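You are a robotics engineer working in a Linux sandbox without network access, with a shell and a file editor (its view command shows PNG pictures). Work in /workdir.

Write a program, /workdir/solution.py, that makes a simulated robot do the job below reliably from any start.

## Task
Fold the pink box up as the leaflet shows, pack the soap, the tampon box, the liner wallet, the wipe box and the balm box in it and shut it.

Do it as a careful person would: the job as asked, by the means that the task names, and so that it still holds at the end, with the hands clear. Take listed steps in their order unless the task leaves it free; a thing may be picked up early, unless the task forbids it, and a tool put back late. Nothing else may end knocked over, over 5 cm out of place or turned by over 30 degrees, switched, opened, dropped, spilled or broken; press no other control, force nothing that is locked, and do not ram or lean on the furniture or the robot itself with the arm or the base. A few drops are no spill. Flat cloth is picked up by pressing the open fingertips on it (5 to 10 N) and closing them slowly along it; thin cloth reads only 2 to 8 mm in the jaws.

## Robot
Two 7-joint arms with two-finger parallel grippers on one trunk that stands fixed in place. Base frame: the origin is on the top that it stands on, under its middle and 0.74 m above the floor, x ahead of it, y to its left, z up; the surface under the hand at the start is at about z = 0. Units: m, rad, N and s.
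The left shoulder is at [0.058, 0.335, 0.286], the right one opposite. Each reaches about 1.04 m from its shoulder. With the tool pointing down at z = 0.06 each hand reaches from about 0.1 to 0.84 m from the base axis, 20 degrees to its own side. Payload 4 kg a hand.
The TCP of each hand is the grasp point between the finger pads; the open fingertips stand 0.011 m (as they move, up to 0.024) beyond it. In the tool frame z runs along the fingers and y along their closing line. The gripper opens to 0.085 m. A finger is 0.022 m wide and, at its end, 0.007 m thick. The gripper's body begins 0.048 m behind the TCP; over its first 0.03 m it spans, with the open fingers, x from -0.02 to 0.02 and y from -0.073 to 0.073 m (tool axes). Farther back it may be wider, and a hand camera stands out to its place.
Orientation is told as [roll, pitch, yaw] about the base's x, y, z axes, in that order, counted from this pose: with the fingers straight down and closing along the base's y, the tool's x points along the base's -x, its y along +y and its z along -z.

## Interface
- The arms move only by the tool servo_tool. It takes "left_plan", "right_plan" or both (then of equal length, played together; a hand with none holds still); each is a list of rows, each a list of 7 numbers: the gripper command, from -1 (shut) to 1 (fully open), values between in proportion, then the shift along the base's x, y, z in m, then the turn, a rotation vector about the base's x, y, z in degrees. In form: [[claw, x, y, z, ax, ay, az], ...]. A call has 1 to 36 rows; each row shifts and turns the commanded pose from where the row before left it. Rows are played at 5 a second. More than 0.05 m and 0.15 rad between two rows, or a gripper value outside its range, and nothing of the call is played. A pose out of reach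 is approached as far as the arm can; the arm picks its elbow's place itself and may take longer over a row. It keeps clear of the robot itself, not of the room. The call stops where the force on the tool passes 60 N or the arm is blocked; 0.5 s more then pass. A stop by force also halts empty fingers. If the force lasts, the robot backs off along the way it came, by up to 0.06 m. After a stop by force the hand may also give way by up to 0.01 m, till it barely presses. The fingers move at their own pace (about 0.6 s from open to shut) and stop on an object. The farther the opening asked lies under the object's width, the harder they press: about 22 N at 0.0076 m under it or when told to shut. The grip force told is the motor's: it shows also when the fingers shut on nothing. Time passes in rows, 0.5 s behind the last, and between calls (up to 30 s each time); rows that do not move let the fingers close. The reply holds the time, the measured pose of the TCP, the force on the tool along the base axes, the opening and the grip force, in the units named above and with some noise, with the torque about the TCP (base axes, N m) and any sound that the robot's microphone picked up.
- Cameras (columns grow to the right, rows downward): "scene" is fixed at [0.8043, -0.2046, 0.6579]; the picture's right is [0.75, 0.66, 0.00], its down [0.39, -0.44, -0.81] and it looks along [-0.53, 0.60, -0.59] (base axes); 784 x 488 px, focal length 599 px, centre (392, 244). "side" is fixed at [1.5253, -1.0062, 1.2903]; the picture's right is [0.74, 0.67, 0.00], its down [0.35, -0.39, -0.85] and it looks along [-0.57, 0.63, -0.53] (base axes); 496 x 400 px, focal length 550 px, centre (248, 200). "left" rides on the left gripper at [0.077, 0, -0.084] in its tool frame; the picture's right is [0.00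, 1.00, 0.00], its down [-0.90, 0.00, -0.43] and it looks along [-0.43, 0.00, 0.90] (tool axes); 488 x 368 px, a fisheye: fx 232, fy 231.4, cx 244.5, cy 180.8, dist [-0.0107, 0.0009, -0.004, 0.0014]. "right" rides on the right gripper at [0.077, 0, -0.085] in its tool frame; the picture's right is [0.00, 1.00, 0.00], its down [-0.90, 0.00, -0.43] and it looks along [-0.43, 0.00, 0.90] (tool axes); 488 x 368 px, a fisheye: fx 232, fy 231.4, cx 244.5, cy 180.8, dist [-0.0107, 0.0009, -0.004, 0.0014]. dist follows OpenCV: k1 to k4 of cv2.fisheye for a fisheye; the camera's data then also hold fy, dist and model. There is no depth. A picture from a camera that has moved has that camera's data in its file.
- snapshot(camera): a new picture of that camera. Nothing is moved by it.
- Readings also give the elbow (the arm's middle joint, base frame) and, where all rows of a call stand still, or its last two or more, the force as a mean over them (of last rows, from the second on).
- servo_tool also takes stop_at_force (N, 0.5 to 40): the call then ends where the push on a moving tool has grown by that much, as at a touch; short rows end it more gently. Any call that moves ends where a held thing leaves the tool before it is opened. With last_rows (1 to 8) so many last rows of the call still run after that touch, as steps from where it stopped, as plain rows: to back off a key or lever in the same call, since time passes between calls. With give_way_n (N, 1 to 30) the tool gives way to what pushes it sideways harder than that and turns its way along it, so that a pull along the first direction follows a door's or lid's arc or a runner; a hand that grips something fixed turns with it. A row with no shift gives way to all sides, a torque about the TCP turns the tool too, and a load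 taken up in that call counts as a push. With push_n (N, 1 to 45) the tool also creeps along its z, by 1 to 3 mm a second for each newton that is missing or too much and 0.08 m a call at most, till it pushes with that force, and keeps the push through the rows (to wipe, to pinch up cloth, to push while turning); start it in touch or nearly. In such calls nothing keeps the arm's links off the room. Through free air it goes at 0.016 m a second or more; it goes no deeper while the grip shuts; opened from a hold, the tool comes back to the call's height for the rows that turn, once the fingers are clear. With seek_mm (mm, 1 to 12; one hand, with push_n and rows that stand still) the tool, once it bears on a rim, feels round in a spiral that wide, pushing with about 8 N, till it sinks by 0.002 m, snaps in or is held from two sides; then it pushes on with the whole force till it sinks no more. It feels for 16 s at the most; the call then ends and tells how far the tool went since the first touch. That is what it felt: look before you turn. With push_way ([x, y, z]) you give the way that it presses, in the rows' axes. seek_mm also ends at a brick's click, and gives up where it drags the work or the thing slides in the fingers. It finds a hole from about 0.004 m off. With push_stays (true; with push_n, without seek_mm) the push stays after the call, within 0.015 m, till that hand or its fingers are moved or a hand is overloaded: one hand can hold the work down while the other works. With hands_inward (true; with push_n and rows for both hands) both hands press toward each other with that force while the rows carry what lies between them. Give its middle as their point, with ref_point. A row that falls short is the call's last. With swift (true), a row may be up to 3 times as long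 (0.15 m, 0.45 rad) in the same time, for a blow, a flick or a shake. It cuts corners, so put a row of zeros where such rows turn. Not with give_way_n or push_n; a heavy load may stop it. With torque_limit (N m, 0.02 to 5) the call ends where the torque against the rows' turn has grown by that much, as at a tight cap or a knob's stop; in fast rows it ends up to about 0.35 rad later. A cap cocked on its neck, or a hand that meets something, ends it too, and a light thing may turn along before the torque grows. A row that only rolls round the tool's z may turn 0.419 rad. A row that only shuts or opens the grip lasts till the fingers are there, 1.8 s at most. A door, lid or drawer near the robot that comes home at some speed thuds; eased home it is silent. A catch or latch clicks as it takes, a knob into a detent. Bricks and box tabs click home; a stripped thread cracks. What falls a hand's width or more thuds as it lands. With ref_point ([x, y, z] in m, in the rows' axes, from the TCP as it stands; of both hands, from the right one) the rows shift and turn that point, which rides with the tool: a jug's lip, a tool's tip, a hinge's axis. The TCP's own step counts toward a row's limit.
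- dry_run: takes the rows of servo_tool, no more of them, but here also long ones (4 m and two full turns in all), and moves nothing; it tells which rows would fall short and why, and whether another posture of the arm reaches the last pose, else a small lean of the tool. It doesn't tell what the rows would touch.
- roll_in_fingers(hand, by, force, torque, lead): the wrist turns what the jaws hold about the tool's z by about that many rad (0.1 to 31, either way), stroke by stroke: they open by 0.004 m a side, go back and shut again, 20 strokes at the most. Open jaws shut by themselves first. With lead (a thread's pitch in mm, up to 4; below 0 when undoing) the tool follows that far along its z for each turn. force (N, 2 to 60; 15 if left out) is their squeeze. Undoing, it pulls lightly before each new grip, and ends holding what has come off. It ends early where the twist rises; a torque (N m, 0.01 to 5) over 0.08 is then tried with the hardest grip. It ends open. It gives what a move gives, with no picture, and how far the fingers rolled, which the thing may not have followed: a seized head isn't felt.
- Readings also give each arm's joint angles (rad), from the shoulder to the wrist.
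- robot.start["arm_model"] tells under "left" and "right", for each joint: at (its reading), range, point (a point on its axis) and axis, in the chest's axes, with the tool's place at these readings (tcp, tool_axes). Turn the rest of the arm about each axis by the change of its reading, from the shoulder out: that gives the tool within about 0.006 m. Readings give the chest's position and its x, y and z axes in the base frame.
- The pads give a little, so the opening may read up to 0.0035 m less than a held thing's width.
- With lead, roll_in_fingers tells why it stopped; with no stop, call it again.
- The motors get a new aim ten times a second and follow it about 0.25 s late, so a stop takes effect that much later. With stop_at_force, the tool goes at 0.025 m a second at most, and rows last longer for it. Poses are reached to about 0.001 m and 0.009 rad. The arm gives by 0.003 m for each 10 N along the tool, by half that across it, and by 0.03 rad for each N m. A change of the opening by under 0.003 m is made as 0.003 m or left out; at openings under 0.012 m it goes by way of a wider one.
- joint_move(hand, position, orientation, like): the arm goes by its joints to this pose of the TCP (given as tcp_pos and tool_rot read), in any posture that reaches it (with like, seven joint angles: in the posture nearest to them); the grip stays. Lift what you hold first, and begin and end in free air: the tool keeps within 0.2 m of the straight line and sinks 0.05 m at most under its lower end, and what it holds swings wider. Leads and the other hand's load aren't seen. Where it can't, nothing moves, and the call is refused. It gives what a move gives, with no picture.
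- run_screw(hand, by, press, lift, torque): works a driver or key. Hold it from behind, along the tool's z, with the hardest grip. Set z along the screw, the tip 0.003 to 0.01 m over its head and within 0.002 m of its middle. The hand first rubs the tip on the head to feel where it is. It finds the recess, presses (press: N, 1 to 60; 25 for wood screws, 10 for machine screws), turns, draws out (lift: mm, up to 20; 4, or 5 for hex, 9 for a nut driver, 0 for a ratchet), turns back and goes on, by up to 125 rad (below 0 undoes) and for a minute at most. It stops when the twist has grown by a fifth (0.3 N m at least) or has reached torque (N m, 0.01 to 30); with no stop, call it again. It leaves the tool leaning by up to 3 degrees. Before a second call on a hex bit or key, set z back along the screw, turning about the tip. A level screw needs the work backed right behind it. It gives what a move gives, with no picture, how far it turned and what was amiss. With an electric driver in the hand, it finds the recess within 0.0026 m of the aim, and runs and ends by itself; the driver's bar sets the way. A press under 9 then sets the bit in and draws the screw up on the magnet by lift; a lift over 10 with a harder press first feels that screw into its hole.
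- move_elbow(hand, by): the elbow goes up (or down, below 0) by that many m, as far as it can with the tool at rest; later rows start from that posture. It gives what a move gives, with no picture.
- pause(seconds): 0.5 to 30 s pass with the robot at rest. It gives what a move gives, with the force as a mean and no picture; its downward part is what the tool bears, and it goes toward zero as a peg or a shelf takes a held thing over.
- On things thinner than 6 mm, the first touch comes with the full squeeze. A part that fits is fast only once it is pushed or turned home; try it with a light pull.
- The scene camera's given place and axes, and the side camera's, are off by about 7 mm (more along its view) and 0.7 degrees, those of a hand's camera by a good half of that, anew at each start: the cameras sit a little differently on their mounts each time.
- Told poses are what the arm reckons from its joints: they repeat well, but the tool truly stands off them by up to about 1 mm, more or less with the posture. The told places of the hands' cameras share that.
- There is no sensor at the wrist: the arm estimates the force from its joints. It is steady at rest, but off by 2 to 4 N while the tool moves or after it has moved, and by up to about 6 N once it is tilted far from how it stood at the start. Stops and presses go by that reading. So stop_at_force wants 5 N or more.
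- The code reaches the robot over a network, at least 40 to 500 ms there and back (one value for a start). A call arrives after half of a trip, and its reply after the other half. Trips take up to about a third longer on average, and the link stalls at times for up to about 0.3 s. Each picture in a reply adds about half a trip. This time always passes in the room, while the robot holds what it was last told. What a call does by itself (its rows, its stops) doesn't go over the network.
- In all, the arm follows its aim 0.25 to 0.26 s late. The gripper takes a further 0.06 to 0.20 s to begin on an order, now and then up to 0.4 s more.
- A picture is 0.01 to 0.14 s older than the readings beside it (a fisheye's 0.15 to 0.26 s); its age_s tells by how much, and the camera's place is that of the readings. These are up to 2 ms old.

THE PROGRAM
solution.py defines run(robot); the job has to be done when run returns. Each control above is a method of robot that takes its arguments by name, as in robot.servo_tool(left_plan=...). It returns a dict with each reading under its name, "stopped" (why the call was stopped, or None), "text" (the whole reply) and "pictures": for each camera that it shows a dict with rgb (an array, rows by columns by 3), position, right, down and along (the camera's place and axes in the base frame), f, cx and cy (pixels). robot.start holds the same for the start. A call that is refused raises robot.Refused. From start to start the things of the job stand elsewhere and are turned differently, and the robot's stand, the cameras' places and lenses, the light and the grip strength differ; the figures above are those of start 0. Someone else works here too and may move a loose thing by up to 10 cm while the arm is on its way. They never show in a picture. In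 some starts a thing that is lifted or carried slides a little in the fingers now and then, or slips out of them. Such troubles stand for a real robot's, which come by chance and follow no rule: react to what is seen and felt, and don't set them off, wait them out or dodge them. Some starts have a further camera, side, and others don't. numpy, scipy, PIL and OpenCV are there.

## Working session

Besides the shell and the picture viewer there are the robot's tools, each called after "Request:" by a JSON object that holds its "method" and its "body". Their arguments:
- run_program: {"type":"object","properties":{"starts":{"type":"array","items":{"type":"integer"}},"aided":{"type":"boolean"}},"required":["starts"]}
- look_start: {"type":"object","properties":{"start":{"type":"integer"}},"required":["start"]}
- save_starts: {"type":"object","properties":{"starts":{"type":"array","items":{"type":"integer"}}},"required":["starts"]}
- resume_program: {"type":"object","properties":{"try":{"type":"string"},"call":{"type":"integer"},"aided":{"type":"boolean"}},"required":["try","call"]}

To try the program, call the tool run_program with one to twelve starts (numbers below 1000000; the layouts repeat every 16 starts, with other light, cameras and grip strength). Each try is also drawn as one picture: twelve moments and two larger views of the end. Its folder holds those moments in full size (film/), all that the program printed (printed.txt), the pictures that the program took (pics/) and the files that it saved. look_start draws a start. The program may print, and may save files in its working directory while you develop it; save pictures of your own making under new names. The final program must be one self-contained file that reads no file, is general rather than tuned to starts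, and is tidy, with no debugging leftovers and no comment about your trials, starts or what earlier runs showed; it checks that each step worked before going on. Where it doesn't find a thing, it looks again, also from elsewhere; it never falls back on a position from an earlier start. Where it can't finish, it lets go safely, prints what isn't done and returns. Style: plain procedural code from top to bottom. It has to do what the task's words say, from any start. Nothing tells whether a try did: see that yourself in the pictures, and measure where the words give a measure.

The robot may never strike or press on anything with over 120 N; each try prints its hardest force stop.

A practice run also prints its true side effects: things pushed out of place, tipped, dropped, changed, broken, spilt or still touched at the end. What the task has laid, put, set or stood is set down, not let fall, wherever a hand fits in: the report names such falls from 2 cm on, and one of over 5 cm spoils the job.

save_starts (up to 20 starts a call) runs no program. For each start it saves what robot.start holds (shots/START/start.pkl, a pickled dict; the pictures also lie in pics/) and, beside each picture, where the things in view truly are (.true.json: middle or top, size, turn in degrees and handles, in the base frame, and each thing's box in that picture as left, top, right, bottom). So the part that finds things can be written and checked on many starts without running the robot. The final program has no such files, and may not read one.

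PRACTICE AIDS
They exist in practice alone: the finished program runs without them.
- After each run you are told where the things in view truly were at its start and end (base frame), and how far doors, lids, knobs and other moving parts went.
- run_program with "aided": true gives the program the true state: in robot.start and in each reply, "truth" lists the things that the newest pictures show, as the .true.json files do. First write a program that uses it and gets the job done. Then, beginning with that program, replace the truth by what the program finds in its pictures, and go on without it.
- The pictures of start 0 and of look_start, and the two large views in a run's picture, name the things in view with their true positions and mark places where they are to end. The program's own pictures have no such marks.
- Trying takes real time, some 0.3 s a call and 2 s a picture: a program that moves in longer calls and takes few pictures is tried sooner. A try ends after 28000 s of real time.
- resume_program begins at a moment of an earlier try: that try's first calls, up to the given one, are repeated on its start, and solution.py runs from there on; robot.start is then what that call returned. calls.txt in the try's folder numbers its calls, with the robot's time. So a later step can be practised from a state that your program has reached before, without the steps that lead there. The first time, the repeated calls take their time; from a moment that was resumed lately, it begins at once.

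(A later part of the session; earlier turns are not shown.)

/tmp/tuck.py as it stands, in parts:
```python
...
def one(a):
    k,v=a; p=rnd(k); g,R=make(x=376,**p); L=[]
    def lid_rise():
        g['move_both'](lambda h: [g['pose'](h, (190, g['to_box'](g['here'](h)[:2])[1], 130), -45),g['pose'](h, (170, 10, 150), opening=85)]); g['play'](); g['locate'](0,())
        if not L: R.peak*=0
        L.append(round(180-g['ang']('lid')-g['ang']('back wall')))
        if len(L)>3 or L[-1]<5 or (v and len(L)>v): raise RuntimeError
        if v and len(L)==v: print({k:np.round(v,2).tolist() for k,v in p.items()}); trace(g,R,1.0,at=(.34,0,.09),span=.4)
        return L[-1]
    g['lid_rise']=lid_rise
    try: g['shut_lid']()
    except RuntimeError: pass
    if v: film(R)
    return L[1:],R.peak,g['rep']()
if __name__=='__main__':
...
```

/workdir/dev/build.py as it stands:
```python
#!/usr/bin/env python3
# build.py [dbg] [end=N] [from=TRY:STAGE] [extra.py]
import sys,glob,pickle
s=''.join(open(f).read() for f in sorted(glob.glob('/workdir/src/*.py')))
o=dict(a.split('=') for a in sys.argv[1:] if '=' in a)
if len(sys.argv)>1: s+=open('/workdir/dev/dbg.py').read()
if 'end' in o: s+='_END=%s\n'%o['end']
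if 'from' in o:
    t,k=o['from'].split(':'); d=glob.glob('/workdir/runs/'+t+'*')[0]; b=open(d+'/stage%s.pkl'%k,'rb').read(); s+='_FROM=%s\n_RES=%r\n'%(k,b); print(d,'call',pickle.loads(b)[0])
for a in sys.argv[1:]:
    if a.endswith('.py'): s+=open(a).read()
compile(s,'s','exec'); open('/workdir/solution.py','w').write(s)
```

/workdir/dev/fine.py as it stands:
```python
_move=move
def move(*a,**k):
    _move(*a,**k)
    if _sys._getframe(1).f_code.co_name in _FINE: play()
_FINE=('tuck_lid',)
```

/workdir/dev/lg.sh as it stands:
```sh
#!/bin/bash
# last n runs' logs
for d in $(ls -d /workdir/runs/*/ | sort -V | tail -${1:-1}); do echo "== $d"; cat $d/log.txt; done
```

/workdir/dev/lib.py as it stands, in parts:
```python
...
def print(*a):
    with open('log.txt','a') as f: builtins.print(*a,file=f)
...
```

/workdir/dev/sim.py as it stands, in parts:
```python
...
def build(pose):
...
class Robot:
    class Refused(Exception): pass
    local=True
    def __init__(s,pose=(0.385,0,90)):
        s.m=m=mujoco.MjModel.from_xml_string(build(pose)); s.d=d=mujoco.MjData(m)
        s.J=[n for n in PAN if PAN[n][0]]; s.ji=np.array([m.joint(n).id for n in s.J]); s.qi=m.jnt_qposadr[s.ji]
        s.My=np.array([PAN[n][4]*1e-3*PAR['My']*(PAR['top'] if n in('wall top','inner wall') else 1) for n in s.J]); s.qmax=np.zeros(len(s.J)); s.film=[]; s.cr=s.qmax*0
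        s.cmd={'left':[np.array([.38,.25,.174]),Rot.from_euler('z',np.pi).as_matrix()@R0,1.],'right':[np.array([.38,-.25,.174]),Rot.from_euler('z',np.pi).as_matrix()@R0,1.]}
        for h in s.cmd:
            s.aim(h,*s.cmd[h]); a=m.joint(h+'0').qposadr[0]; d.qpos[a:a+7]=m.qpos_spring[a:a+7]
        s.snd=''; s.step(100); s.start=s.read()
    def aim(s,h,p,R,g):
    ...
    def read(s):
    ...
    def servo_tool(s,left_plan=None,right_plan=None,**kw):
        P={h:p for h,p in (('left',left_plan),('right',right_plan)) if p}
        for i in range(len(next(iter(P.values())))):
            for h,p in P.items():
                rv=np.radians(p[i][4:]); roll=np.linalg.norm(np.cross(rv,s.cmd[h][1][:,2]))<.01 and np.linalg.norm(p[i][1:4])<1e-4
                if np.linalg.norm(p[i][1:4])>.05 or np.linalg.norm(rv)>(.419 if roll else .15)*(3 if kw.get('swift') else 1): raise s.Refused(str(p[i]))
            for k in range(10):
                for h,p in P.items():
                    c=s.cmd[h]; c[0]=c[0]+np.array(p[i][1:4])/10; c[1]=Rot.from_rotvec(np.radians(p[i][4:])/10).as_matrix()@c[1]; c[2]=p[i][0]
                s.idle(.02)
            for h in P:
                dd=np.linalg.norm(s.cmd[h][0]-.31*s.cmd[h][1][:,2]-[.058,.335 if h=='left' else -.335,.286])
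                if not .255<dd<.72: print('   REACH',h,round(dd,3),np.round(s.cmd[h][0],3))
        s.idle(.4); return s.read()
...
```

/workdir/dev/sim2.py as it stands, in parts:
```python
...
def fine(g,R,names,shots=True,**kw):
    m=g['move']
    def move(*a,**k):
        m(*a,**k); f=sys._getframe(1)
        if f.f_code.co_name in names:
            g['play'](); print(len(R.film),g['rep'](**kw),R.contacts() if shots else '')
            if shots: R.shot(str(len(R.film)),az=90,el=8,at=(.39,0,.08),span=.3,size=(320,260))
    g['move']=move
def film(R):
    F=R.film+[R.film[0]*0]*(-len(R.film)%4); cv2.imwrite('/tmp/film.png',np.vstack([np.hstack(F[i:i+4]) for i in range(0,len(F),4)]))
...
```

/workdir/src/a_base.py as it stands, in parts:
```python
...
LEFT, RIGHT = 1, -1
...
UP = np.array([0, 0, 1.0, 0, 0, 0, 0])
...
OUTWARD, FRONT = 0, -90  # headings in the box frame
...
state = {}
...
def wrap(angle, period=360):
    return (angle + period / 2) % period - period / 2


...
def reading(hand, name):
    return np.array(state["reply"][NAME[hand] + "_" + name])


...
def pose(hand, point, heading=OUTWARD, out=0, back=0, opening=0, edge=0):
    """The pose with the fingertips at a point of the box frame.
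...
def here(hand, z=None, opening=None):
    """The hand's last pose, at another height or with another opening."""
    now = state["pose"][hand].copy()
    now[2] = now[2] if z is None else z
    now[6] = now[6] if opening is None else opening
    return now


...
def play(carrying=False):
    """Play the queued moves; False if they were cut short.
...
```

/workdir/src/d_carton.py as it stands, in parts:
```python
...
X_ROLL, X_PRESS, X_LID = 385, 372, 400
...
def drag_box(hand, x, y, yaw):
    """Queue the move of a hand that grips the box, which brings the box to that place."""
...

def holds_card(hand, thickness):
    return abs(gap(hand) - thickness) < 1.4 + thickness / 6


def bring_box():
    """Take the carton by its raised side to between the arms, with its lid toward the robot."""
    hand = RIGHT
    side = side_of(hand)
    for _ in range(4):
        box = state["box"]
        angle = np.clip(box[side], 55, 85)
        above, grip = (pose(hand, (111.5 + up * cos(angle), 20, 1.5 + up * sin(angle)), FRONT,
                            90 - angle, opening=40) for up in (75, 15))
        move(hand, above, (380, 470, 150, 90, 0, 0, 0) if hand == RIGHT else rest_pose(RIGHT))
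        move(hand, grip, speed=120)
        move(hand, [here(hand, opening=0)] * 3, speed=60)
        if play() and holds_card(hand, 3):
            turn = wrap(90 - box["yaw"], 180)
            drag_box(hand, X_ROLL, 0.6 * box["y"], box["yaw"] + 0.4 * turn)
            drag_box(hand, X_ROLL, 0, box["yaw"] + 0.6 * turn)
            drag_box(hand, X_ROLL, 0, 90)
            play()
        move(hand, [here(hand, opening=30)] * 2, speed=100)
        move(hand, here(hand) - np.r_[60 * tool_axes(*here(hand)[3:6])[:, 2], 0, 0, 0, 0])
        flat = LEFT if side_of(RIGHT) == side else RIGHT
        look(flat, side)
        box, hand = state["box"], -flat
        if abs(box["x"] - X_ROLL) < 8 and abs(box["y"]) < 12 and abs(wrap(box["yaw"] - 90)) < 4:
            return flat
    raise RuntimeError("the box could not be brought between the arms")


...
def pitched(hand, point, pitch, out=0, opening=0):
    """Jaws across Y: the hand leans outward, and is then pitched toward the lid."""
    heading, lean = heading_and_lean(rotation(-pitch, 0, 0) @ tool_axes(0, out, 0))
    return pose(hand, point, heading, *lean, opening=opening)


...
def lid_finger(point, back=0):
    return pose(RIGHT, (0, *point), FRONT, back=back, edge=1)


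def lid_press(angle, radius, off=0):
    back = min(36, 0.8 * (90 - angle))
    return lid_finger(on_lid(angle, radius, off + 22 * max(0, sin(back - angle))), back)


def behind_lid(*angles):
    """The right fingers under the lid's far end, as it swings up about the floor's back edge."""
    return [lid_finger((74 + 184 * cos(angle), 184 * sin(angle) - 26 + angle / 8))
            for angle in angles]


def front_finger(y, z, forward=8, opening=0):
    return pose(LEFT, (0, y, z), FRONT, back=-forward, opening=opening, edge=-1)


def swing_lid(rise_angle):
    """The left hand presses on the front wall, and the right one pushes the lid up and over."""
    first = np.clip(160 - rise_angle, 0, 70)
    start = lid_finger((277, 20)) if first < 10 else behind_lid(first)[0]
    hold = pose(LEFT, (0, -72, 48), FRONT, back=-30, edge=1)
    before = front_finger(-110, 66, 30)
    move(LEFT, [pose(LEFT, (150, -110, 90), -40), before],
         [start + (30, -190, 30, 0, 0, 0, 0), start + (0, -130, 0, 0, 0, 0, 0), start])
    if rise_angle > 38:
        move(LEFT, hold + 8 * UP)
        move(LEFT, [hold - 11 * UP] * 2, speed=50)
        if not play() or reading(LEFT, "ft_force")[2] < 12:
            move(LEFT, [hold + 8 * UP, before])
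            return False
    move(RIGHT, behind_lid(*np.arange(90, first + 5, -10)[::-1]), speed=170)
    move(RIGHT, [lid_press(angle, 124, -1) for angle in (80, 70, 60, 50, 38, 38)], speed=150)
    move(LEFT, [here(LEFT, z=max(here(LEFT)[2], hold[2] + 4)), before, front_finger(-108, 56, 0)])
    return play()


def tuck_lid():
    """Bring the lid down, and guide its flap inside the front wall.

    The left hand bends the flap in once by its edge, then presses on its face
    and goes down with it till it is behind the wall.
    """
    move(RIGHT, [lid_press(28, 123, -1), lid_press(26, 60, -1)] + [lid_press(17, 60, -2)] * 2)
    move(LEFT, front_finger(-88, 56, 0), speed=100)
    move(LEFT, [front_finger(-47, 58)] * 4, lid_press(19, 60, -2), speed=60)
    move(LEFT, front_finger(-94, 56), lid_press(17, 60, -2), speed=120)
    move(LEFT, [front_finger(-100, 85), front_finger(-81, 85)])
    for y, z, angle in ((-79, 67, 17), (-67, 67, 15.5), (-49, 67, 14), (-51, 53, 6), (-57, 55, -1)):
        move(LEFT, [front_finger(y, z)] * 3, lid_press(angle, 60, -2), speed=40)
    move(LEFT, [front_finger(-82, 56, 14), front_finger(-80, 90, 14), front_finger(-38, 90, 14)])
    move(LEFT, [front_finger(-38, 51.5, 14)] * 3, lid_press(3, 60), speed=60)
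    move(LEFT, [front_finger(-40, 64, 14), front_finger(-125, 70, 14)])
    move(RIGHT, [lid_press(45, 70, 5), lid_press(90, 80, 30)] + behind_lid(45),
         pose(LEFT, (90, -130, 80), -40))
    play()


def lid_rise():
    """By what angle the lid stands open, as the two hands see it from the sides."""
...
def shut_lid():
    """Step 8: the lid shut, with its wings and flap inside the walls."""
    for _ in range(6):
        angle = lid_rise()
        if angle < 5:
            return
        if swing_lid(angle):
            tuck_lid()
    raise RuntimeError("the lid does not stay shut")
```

```bash
cd /workdir
python3 - <<'E'
s=open('dev/sim.py').read()
s=s.replace("if not .255<dd<.72: print('   REACH',h,round(dd,3),np.round(s.cmd[h][0],3))","s.reach=[round(min(s.reach[0],dd),3),round(max(s.reach[1],dd),3)]").replace("    local=True\n","    local=True; reach=[9,0]\n")
open('dev/sim.py','w').write(s)
s=open('src/d_carton.py').read()
s=s.replace('''    hold = pose(LEFT, (0, -72, 48), FRONT, back=-30, edge=1)
    before = front_finger(-110, 66, 30)
    move(LEFT, [pose(LEFT, (150, -110, 90), -40), before],
         [start + (30, -190, 30, 0, 0, 0, 0), start + (0, -130, 0, 0, 0, 0, 0), start])
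''','''    hold, before = (pose(LEFT, (15, y, z), FRONT, 6, -28, edge=1) for y, z in ((-71, 48), (-100, 60)))
    move(LEFT, [pose(LEFT, (150, -100, 90), -40), before],
         [here(RIGHT, z=start[2] + 100), start + 100 * UP, start])
''')
open('src/d_carton.py','w').write(s)
s=open('/tmp/tuck.py').read()
s=s.replace("return L[1:],R.peak,g['rep']()","return L[1:],R.peak.round(),g['rep'](),R.reach")
open('/tmp/tuck.py','w').write(s)
E
export OMP_NUM_THREADS=1; python3 /tmp/tuck.py 0 1 | head -14
```

```text
{'mufin': 0.82, 'mutab': 0.51, 'mucard': 0.36, 'My': 1.11, 'err': [1.88, 2.89, 0.15], 'flap': 53.67, 'wing': 94.52, 'edge': 0.46}
0 box(-3 2 y0 t0) l(1 3 2) r(-1 -1 2) BW=12 LID=2 FL=54 
1 box(-3 2 y0 t0) l(5 26 14) r(0 0 8) BW=12 LID=2 FL=54 
2 box(-3 2 y0 t0) l(15 1 4) r(-19 -30 -2) BW=12 LID=2 FL=54 
3 box(-3 2 y0 t0) l(15 1 4) r(-19 -30 -1) BW=12 LID=2 FL=54 
4 box(-3 1 y0 t0) l(1 -28 5) r(-1 0 5) BW=7 LID=1 FL=57 
5 box(-3 1 y0 t0) l(1 -3 25) r(0 1 1) BW=7 LID=1 FL=57 
6 box(-3 1 y0 t0) l(1 -3 25) r(-1 38 -21) BW=17 LID=30 FL=59 
7 box(-3 1 y0 t0) l(1 -3 25) r(-1 26 4) BW=69 LID=32 FL=58 
8 box(-3 1 y0 t0) l(1 -3 21) r(-1 5 4) BW=90 LID=51 FL=57 
9 box(-3 0 y0 t0) l(6 6 3) r(0 2 2) BW=90 LID=51 FL=57 
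10 box(-3 0 y0 t0) l(1 1 1) r(0 -26 21) BW=89 LID=64 FL=56 
11 box(-3 0 y0 t0) l(1 -13 0) r(0 -3 7) BW=88 LID=74 FL=58 
12 box(-3 0 y0 t0) l(1 -8 -2) r(0 2 15) BW=87 LID=69 FL=110 
```

```bash
cd /workdir; export OMP_NUM_THREADS=1; python3 /tmp/tuck.py 50 | cut -c1-900; python3 /tmp/tuck.py 0 1 | tail -1
```

```text
first try 42 / 50 fail [(2, [85, 68, 64]), (6, [81, 68, 64]), (8, [91, 85, 71]), (12, [77, 70, 64]), (13, [77, 68, 66]), (26, [79, 71, 68]), (38, [91, 73, 64]), (39, [78, 70, 65])] peak [ 28.  29. 105. 379.] [ 76.  66. 116. 405.]
([1], array([ 25.,  27., 110., 378.]), 'box(-3 2 y0 t0) l(1 -2 1) r(-1 2 1) BW=89 LID=90 FL=92', [np.float64(0.254), np.float64(0.639)])
```

```bash
cd /workdir; export OMP_NUM_THREADS=1; python3 /tmp/tuck.py 2 1 | sed -n '1p;6,13p'; python3 - <<'E'
import cv2; a=cv2.imread('/tmp/film.png'); cv2.imwrite('/tmp/film.png',a[260:780])
E
```

```text
{'mufin': 0.63, 'mutab': 0.52, 'mucard': 0.59, 'My': 1.16, 'err': [0.6, 1.6, -0.44], 'flap': 42.88, 'wing': 91.3, 'edge': 0.46}
4 box(-2 0 y0 t0) l(0 -28 5) r(-1 0 5) BW=8 LID=1 FL=45 
5 box(-2 0 y0 t0) l(0 -3 25) r(0 1 1) BW=8 LID=1 FL=46 
6 box(-2 0 y0 t0) l(1 -3 25) r(1 37 -21) BW=19 LID=27 FL=44 
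7 box(-2 0 y0 t0) l(1 -3 25) r(1 26 4) BW=60 LID=43 FL=32 
8 box(-2 -1 y0 t1) l(1 -2 21) r(2 20 34) BW=80 LID=55 FL=33 
9 box(-2 -2 y0 t0) l(6 6 3) r(1 8 17) BW=82 LID=58 FL=34 
10 box(-2 -2 y0 t0) l(1 1 1) r(1 -26 28) BW=84 LID=67 FL=35 
11 box(-2 -2 y0 t0) l(0 -14 0) r(0 -2 14) BW=81 LID=77 FL=38 
```

View /tmp/film.png

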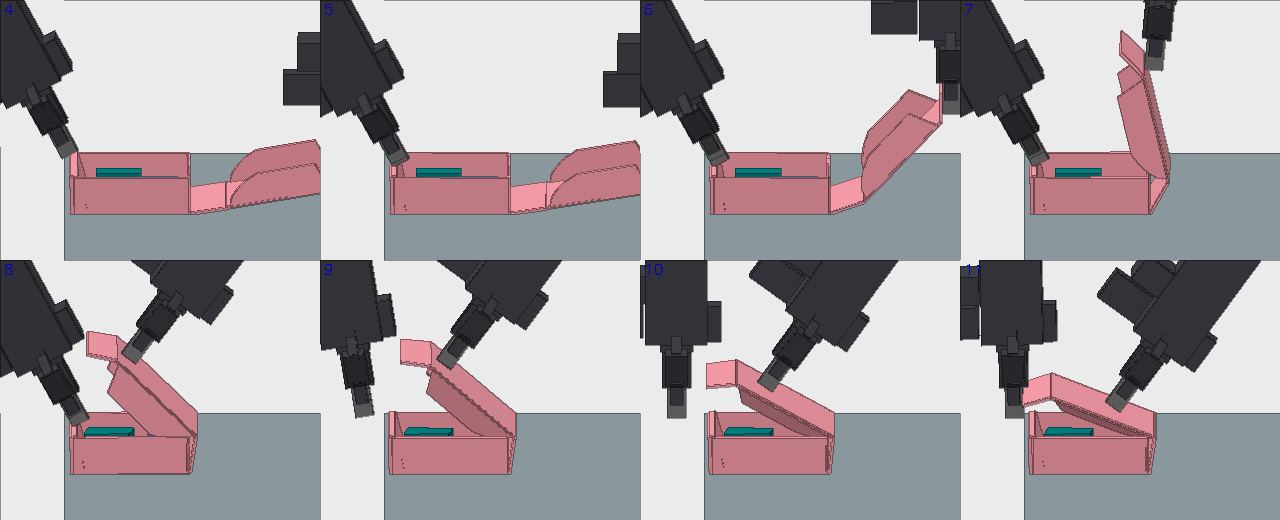

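```bash
cd /workdir; python3 - <<'E'
s=open('src/d_carton.py').read()
s=s.replace('''    first = np.clip(160 - rise_angle, 0, 70)
    start = lid_finger((277, 20)) if first < 10 else behind_lid(first)[0]
''','''    first = np.clip(160 - rise_angle, 10, 70)
    start = behind_lid(first)[0] if first > 30 else lid_finger((284, 2))
''').replace("move(RIGHT, behind_lid(*np.arange(90, first + 5, -10)[::-1]), speed=170)","""if first <= 30:
        first = 10
        move(RIGHT, lid_finger((264, 4)), speed=100)
    move(RIGHT, behind_lid(*np.arange(90, first + 5, -10)[::-1]), speed=170)""")
open('src/d_carton.py','w').write(s)
E
export OMP_NUM_THREADS=1; python3 /tmp/tuck.py 60 | cut -c1-900
```

```text
first try 58 / 60 fail [(6, [88, 71, 65]), (18, [80, 66, 63])] peak [ 27.  28. 108. 377.] [ 76.  43. 116. 391.]
```

```bash
cd /workdir; cp /tmp/tuck.py dev/tuck.py; python3 - <<'E'
s=open('src/d_carton.py').read()
a=s.index("def swing_lid"); b=s.index("def tuck_lid")
s=s[:a]+'''def centre_box():
    """Draw the box by its front wall to where that wall stands on the table."""
    def jaws(z, opening):
        return pitched(LEFT, (55, -70.5, z), 0, 10, opening)

    move(LEFT, [jaws(130, 28), jaws(60, 28)])
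    move(LEFT, [jaws(14, 28)] + [jaws(14, 0)] * 4, speed=120)
    if play() and holds_card(LEFT, 9.5):
        drag_box(LEFT, X_PRESS, 0, 90)
    move(LEFT, [here(LEFT)] * 2 + [here(LEFT, opening=28)] * 3 + [here(LEFT, z=70, opening=28)])


def swing_lid(rise_angle):
    """The left hand presses on the front wall, and the right one pushes the lid up and over."""
    if rise_angle > 130:
        path = [lid_finger((284, 2)), lid_finger((264, 4))] + behind_lid(*range(20, 91, 10))
    else:
        path = behind_lid(*np.linspace(min(160 - rise_angle, 70), 90, 6))
    hold, before = (pose(LEFT, (15, *point), FRONT, 6, -28, edge=1)
                    for point in ((-71, 48), (-100, 60)))
    move(LEFT, [pose(LEFT, (150, -100, 90), -40), before],
         [here(RIGHT, z=max(150, path[0][2] + 100)), path[0] + 110 * UP, path[0]])
    if rise_angle > 38:
        move(LEFT, hold + 8 * UP)
        move(LEFT, [hold - 11 * UP] * 2, speed=50)
        if not play() or reading(LEFT, "ft_force")[2] < 12:
            move(LEFT, [hold + 8 * UP, before], path[0] + 110 * UP)
            return False
    move(RIGHT, path[1:], speed=170)
    move(RIGHT, [lid_press(angle, 124, -1) for angle in (80, 70, 60, 50, 38, 38)], speed=150)
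    move(LEFT, [here(LEFT, z=max(here(LEFT)[2], hold[2] + 4)), before, front_finger(-108, 56, 0)])
    return play()


'''+s[b:]
s=s.replace('''        if swing_lid(angle):
            tuck_lid()''','''        if angle > 70 and not box_is_at(X_PRESS):
            centre_box()
        elif swing_lid(angle):
            tuck_lid()''').replace("    for _ in range(6):\n        angle = lid_rise()","    for _ in range(8):\n        angle = lid_rise()")
s=s.replace('''def holds_card(''','''def box_is_at(x):
    box = state["box"]
    return abs(box["x"] - x) < 8 and abs(box["y"]) < 12 and abs(wrap(box["yaw"] - 90)) < 4


def holds_card(''').replace('''        box, hand = state["box"], -flat
        if abs(box["x"] - X_ROLL) < 8 and abs(box["y"]) < 12 and abs(wrap(box["yaw"] - 90)) < 4:
            return flat
''','''        if box_is_at(X_ROLL):
            return flat
        hand = -flat
''')
open('src/d_carton.py','w').write(s)
E
sed -i "s/_FINE=('tuck_lid',)/_FINE=('tuck_lid','swing_lid')/" dev/fine.py; dev/build.py dbg from=029:8 dev/fine.py
```

```text
/workdir/runs/029_start4 call 149
```

Request:
{"method": "resume_program", "body": {"try": "029_start4", "call": 149, "aided": true}}

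```text
start 4: the program ran to its end; ended at 422 s after 32 calls; force stops 0; side effects: none; picture: runs/031_start4/film.png
truly, at the start (base frame, m): pink box middle [0.314, 0.242, 0.002], turned 99.0 degrees; soap middle [0.338, -0.088, 0.011], turned 148.0 degrees; pink box inside top [0.312, 0.241, 0.003], turned 99.0 degrees; tampon box middle [0.165, -0.156, 0.013], turned 158.0 degrees; liner wallet middle [0.315, 0.014, 0.009], turned -71.0 degrees; wipe box middle [0.405, 0.599, 0.01], turned -3.0 degrees; balm box middle [0.336, 0.46, 0.011], turned 140.0 degrees; pink box left side middle [0.334, 0.109, 0.002], turned to 0.0 degrees (shut 90.0, open 0.0); pink box left front ear middle [0.432, 0.124, 0.002], turned to -0.0 degrees (shut 90.0, open 0.0); pink box right front ear middle [0.392, 0.389, 0.002], turned to -0.0 degrees (shut 90.0, open 0.0); pink box left back ear middle [0.239, 0.095, 0.002], turned to 0.0 degrees (shut 90.0, open 0.0); pink box right side middle [0.294, 0.374, 0.002], turned to 0.0 degrees (shut 90.0, open 0.0); pink box left lid wing middle [0.144, 0.091, 0.002], turned to 0.0 degrees (shut 90.0, open 0.0); pink box front wall middle [0.41, 0.256, 0.002], turned to -0.0 degrees (shut 90.0, open 0.0); pink box wall top middle [0.435, 0.26, 0.002], turned to -0.0 degrees (shut 90.0, open 0.0); pink box inner wall middle [0.46, 0.264, 0.002], turned to -0.0 degrees (shut 90.0, open 0.0)
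truly, at the end (base frame, m): pink box middle [0.372, 0.001, 0.002], turned 90.0 degrees; soap middle [0.393, -0.011, 0.014], turned -87.0 degrees; pink box inside top [0.37, 0.001, 0.003], turned 90.0 degrees; tampon box middle [0.383, -0.073, 0.016], turned 179.0 degrees; liner wallet middle [0.334, 0.044, 0.012], turned 90.0 degrees; wipe box middle [0.333, -0.029, 0.013], turned 89.0 degrees; balm box middle [0.395, 0.064, 0.014], turned -90.0 degrees; pink box right side middle [0.372, 0.113, 0.024], turned to 89.4 degrees (shut 90.0, open 0.0); pink box left side middle [0.372, -0.111, 0.024], turned to 89.4 degrees (shut 90.0, open 0.0); pink box right lid wing middle [0.369, 0.107, 0.026], turned to 92.7 degrees (shut 90.0, open 0.0); pink box left lid wing middle [0.369, -0.105, 0.026], turned to 92.7 degrees (shut 90.0, open 0.0); pink box lid middle [0.367, 0.001, 0.043], turned to 92.4 degrees (shut 90.0, open 0.0); pink box wall top middle [0.443, 0.001, 0.047], turned to 88.4 degrees (shut 90.0, open 0.0); pink box back wall middle [0.298, 0.001, 0.024], turned to 90.3 degrees (shut 90.0, open 0.0); pink box inner wall middle [0.439, 0.001, 0.025], turned to 90.7 degrees (shut 90.0, open 0.0); pink box lid flap middle [0.436, 0.001, 0.022], turned to 87.8 degrees (shut 90.0, open 0.0)
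truly, parts that move: pink box left side turns from 90 (shut) to 0 (open) degrees: 0 at the start, 0 to 89.4 on the way, 89.4 at the end; pink box left front ear turns from 90 (shut) to 0 (open) degrees: -0 at the start, -0 to -0 on the way, -0 at the end; pink box right front ear turns from 90 (shut) to 0 (open) degrees: -0 at the start, -0 to 89.6 on the way, 89.6 at the end; pink box left back ear turns from 90 (shut) to 0 (open) degrees: 0 at the start, 0 to 90.1 on the way, 89.8 at the end; pink box right side turns from 90 (shut) to 0 (open) degrees: 0 at the start, 0 to 89.4 on the way, 89.4 at the end; pink box left lid wing turns from 90 (shut) to 0 (open) degrees: 0 at the start, 0 to 93.7 on the way, 92.7 at the end; pink box front wall turns from 90 (shut) to 0 (open) degrees: -0 at the start, -0 to 89.6 on the way, 89.3 at the end; pink box wall top turns from 90 (shut) to 0 (open) degrees: -0 at the start, -0 to 88.8 on the way, 88.4 at the end
The box is folded, packed and shut.
```

```bash
cd /workdir; dev/lg.sh | cut -c1-150 | head -70
```

```text
== /workdir/runs/031_start4/
== 8 shut_lid call 150 t 364 cpu 1
[151|368] lid_rise box(3 -1 y0.1) LS=89 RS=89 RFE=90 LBE=87 RBE=86 WT=88 IW=91 LW=94 RW=94
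[154|372] centre_box L(55 -70 13|1 0 2|w10) FW=90 BW=16
[158|384] swing_lid L(16 -90 65|1 -1 0|w0) R(-1 295 2|-3 -1 1|w0) LID=2 FL=52
[159|385] swing_lid L(16 -61 60|1 -1 -1|w0) R(-1 295 2|-4 0 1|w0)
[160|386] swing_lid L(16 -61 53|4 4 21|w0) R(-1 295 2|-4 0 1|w0)
[161|389] swing_lid L(15 -64 53|2 1 20|w0) box(0 -2 y0.3 t2) LID=12
[162|391] swing_lid L(15 -63 53|2 1 20|w0) BW=91 LID=50
[163|393] swing_lid L(1 -119 56|1 1 0|w0) box(0 -3 y0.3) LBE=90
[164|396] tuck_lid L(1 -119 56|0 1 0|w0) R(-1 27 64|1 -1 7|w0) box(0 -3 y0.3) RBE=90 LID=74
[165|397] tuck_lid L(1 -100 56|0 -2 0|w0) R(-1 28 65|0 1 7|w0) box(0 -3 y0.3) FL=57
[166|399] tuck_lid L(1 -62 56|2 -8 0|w0) R(-1 31 68|-1 5 15|w0) box(0 -3 y0.3) BW=87 LID=70 FL=117
[167|400] tuck_lid L(1 -105 55|1 1 0|w0) R(-1 28 64|-2 -1 5|w0) box(0 -3 y0.3) BW=90 LID=74 FL=61
[168|401] tuck_lid R(-1 28 64|-2 -1 5|w0) box(0 -3 y0.3)
[169|403] tuck_lid L(0 -90 66|0 1 0|w0) R(-1 28 64|-2 -2 5|w0) box(0 -3 y0.3)
[170|404] tuck_lid L(1 -80 66|1 -5 0|w0) R(-1 29 63|0 3 6|w0) box(0 -3 y0.3) BW=88 LID=78 FL=73
[171|406] tuck_lid L(1 -67 67|1 -12 1|w0) R(-1 31 64|-1 7 8|w0) BW=86 FL=112
[172|407] tuck_lid L(2 -71 53|0 -14 0|w0) R(-1 30 60|-4 10 14|w0) LID=84 FL=107
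[173|408] tuck_lid L(2 -73 52|0 -9 -7|w0) R(-1 27 59|-2 10 25|w0) BW=89 LID=82
[174|409] tuck_lid R(-1 24 53|-2 2 7|w0) LID=92 FL=88
[175|411] tuck_lid L(1 -48 49|1 0 0|w0) R(-1 24 56|0 -1 1|w0)
[176|412] tuck_lid L(1 -136 67|0 1 0|w0) R(-1 24 56|0 -1 1|w0)
DONE
```

```bash
cd /workdir && wc -l src/*.py && cat src/a_base.py
```

```text
  233 src/a_base.py
  315 src/b_vision.py
  335 src/c_things.py
  468 src/d_carton.py
   43 src/e_main.py
 1394 total
"""Fold the letterbox carton, pack the five things in it and shut it.

Lengths are in mm and angles in degrees.

The box frame has its origin under the middle of the carton's floor, with Y
toward the lid. While the carton is worked on, its lid points at the robot, so
that X points to the robot's left.

A hand's pose is [x, y, z, heading, lean x, lean y, opening] in the base frame:
the place of the fingertips, the direction in which the hand's camera stands
out, the direction and angle by which the wrist leans, and the jaws' opening.

A hand is LEFT (1) or RIGHT (-1). Moves in the box frame are written for the
left hand, and are mirrored for the right one.
"""
import re

import cv2
import numpy as np
from scipy import ndimage
from scipy.spatial.transform import Rotation

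LEFT, RIGHT = 1, -1
HANDS = (LEFT, RIGHT)
NAME = {LEFT: "left", RIGHT: "right"}
TOOL_DOWN = np.diag([-1.0, 1.0, -1.0])
UP = np.array([0, 0, 1.0, 0, 0, 0, 0])
OPEN = 85
HALF_FINGER = 11
OUTWARD, FRONT = 0, -90  # headings in the box frame

# Length, width across the jaws and height, in the order of packing.
SIZE = {"soap": (66, 42, 22), "tampon box": (50, 56, 26),
        "liner wallet": (70, 50, 18), "wipe box": (66, 44, 20),
        "balm box": (66, 22, 22)}

# Hue, leeway of the hue and least saturation, against the grey of the table.
COLOUR = {"box": (0, 20, 0.18), "soap": (-100, 17, 0.22),
          "tampon box": (178, 13, 0.24), "liner wallet": (64, 20, 0.15),
          "wipe box": (144, 19, 0.14), "balm box": (-44, 16, 0.3)}

# What is known and what has been ordered; filled in by wake_up().
state = {}


# ---------------------------------------------------------------- geometry

def sin(angle):
    return np.sin(np.radians(angle))


def cos(angle):
    return np.cos(np.radians(angle))


def wrap(angle, period=360):
    return (angle + period / 2) % period - period / 2


def bearing(vector):
    return np.degrees(np.arctan2(vector[1], vector[0]))


def toward(angle):
    return np.array([cos(angle), sin(angle)])


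def rotation(x, y, z):
    """Matrix of a rotation vector."""
    return cv2.Rodrigues(np.radians([x, y, z]))[0]


def turned(point, angle, about=(0, 0)):
    """A point of a plane, or an array of them, turned about another."""
    return (np.asarray(point) - about) @ rotation(0, 0, angle)[:2, :2].T + about


def frame_yaw():
    """The box frame's yaw; a carton that lies the wrong way round counts as turned."""
    return 90 + wrap(state["box"]["yaw"] - 90, 180)


def place_of(body):
    return np.array([body["x"], body["y"]])


def to_base(point):
    return turned(point, frame_yaw()) + place_of(state["box"])


def to_box(point):
    return turned(point - place_of(state["box"]), -frame_yaw())


# ------------------------------------------------------------------ motion

def tool_axes(heading, lean_x, lean_y):
    return rotation(-lean_y, lean_x, 0) @ rotation(0, 0, heading + 180) @ TOOL_DOWN


def heading_and_lean(axes):
    up = -axes[:, 2]
    lean = toward(bearing(up)) * bearing((up[2], np.hypot(up[0], up[1])))
    return bearing(rotation(lean[1], -lean[0], 0) @ axes[:, 0]), lean


def tip_length(opening):
    """How far the fingertips stand beyond the TCP."""
    return np.sqrt(57.5 ** 2 - (opening / 2 - 5.6) ** 2) - 33.1


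def tcp_of(pose):
    axes = tool_axes(*pose[3:6])
    return pose[:3] - axes[:, 2] * tip_length(pose[6]), axes


def reading(hand, name):
    return np.array(state["reply"][NAME[hand] + "_" + name])


def gap(hand):
    """The measured opening of the jaws."""
    return 1000 * float(reading(hand, "grip_width"))


def adopt_measured(hand, opening):
    """Take the hand's measured pose as the one from which the next rows start."""
    place = 1000 * reading(hand, "tcp_pos")
    axes = Rotation.from_euler("xyz", reading(hand, "tool_rot")).as_matrix() @ TOOL_DOWN
    heading, lean = heading_and_lean(axes)
    wound = (bearing(place - state["shoulder"][hand])
             - hand * np.degrees(reading(hand, "joint angles")[6]))
    state["aim"][hand] = place, axes
    state["pose"][hand] = np.r_[place + axes[:, 2] * tip_length(opening),
                                wound + wrap(heading - wound), lean, opening]


def pose(hand, point, heading=OUTWARD, out=0, back=0, opening=0, edge=0):
    """The pose with the fingertips at a point of the box frame.

    The wrist leans outward by `out` and toward the lid by `back`. With `edge`,
    the point is at the fingers' edge under the camera (1) or the far one (-1).
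    """
    tip = point - edge * HALF_FINGER * tool_axes(heading, out, back)[:, 0]
    yaw = frame_yaw()
    return np.r_[to_base((hand * tip[0], tip[1])), tip[2],
                 yaw - 90 + hand * (heading + 90), turned((hand * out, back), yaw), opening]


def here(hand, z=None, opening=None):
    """The hand's last pose, at another height or with another opening."""
    now = state["pose"][hand].copy()
    now[2] = now[2] if z is None else z
    now[6] = now[6] if opening is None else opening
    return now


def move(hand, path, other=None, speed=220):
    """Queue a pose or a list of poses for a hand, and likewise for the other hand."""
    paths = {h: np.atleast_2d(np.array(here(h) if p is None else p, float))
             for h, p in ((hand, path), (-hand, other))}
    for i in range(max(len(p) for p in paths.values())):
        start = np.array([here(h) for h in HANDS])
        end = np.array([paths[h][min(i, len(paths[h]) - 1)] for h in HANDS])
        step = end - start
        shift = np.linalg.norm(step[:, :3], axis=1)
        turn = abs(step[:, 3]) + np.linalg.norm(step[:, 4:6], axis=1)
        jaws = abs(step[:, 6])
        rows = int(np.ceil(max(1, *(5 * shift / speed), *(turn / 8.4),
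                               *((shift + 0.45 * turn + 0.3 * jaws) / 49),
                               *(jaws / 2 / min(speed / 5, 15))) - 1e-6))
        state["queue"] += [start + step * (k + 1) / rows for k in range(rows)]
        state["pose"] = dict(zip(HANDS, end))


def move_both(path_of, speed=220):
    """Queue a move that the two hands make as mirror images."""
    move(LEFT, path_of(LEFT), path_of(RIGHT), speed)


def rows_for(hand, poses):
    rows = []
    for target in poses:
        (place, axes), (new_place, new_axes) = state["aim"][hand], tcp_of(target)
        state["aim"][hand] = new_place, new_axes
        turn = np.degrees(Rotation.from_matrix(new_axes @ axes.T).as_rotvec())
        claw = np.clip(2 * target[6] / OPEN - 1, -1, 1)
        rows.append(np.r_[claw, (new_place - place) / 1000, turn].tolist())
    return rows


def note(reply):
    state["reply"] = reply
    state["heard"] += str(reply.get("heard") or "")
    return reply


def play(carrying=False):
    """Play the queued moves; False if they were cut short.

    Card that springs off the fingers is told as a lost load, so that stop
    counts only while something is being carried.
    """
    queue, state["queue"] = state["queue"], []
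    while queue:
        plans = {NAME[h] + "_plan": rows_for(h, [row[i] for row in queue[:36]])
                 for i, h in enumerate(HANDS)}
        reply = note(state["robot"].servo_tool(**plans))
        stop = reply["stopped"] or ""
        if not stop and "hand out of reach" not in reply["text"]:
            queue = queue[36:]
            continue
        row = re.search(r"row (\d+)", stop)
        done = max(0, min(int(row.group(1)) - 2 if row else 35, len(queue) - 1))
        end = dict(state["pose"])
        for h, last in zip(HANDS, queue[done]):
            adopt_measured(h, last[6])
        if carrying or "left the tool" not in stop:
            return False
        move(LEFT, *queue[done])
        queue, state["queue"], state["pose"] = state["queue"] + queue[done + 1:], [], end
    return True


def wait(seconds):
    note(state["robot"].pause(seconds=seconds))


def rise(z):
    """Queue a move of both hands straight up to at least that height."""
    move_both(lambda h: here(h, z=max(z, here(h)[2])))
```

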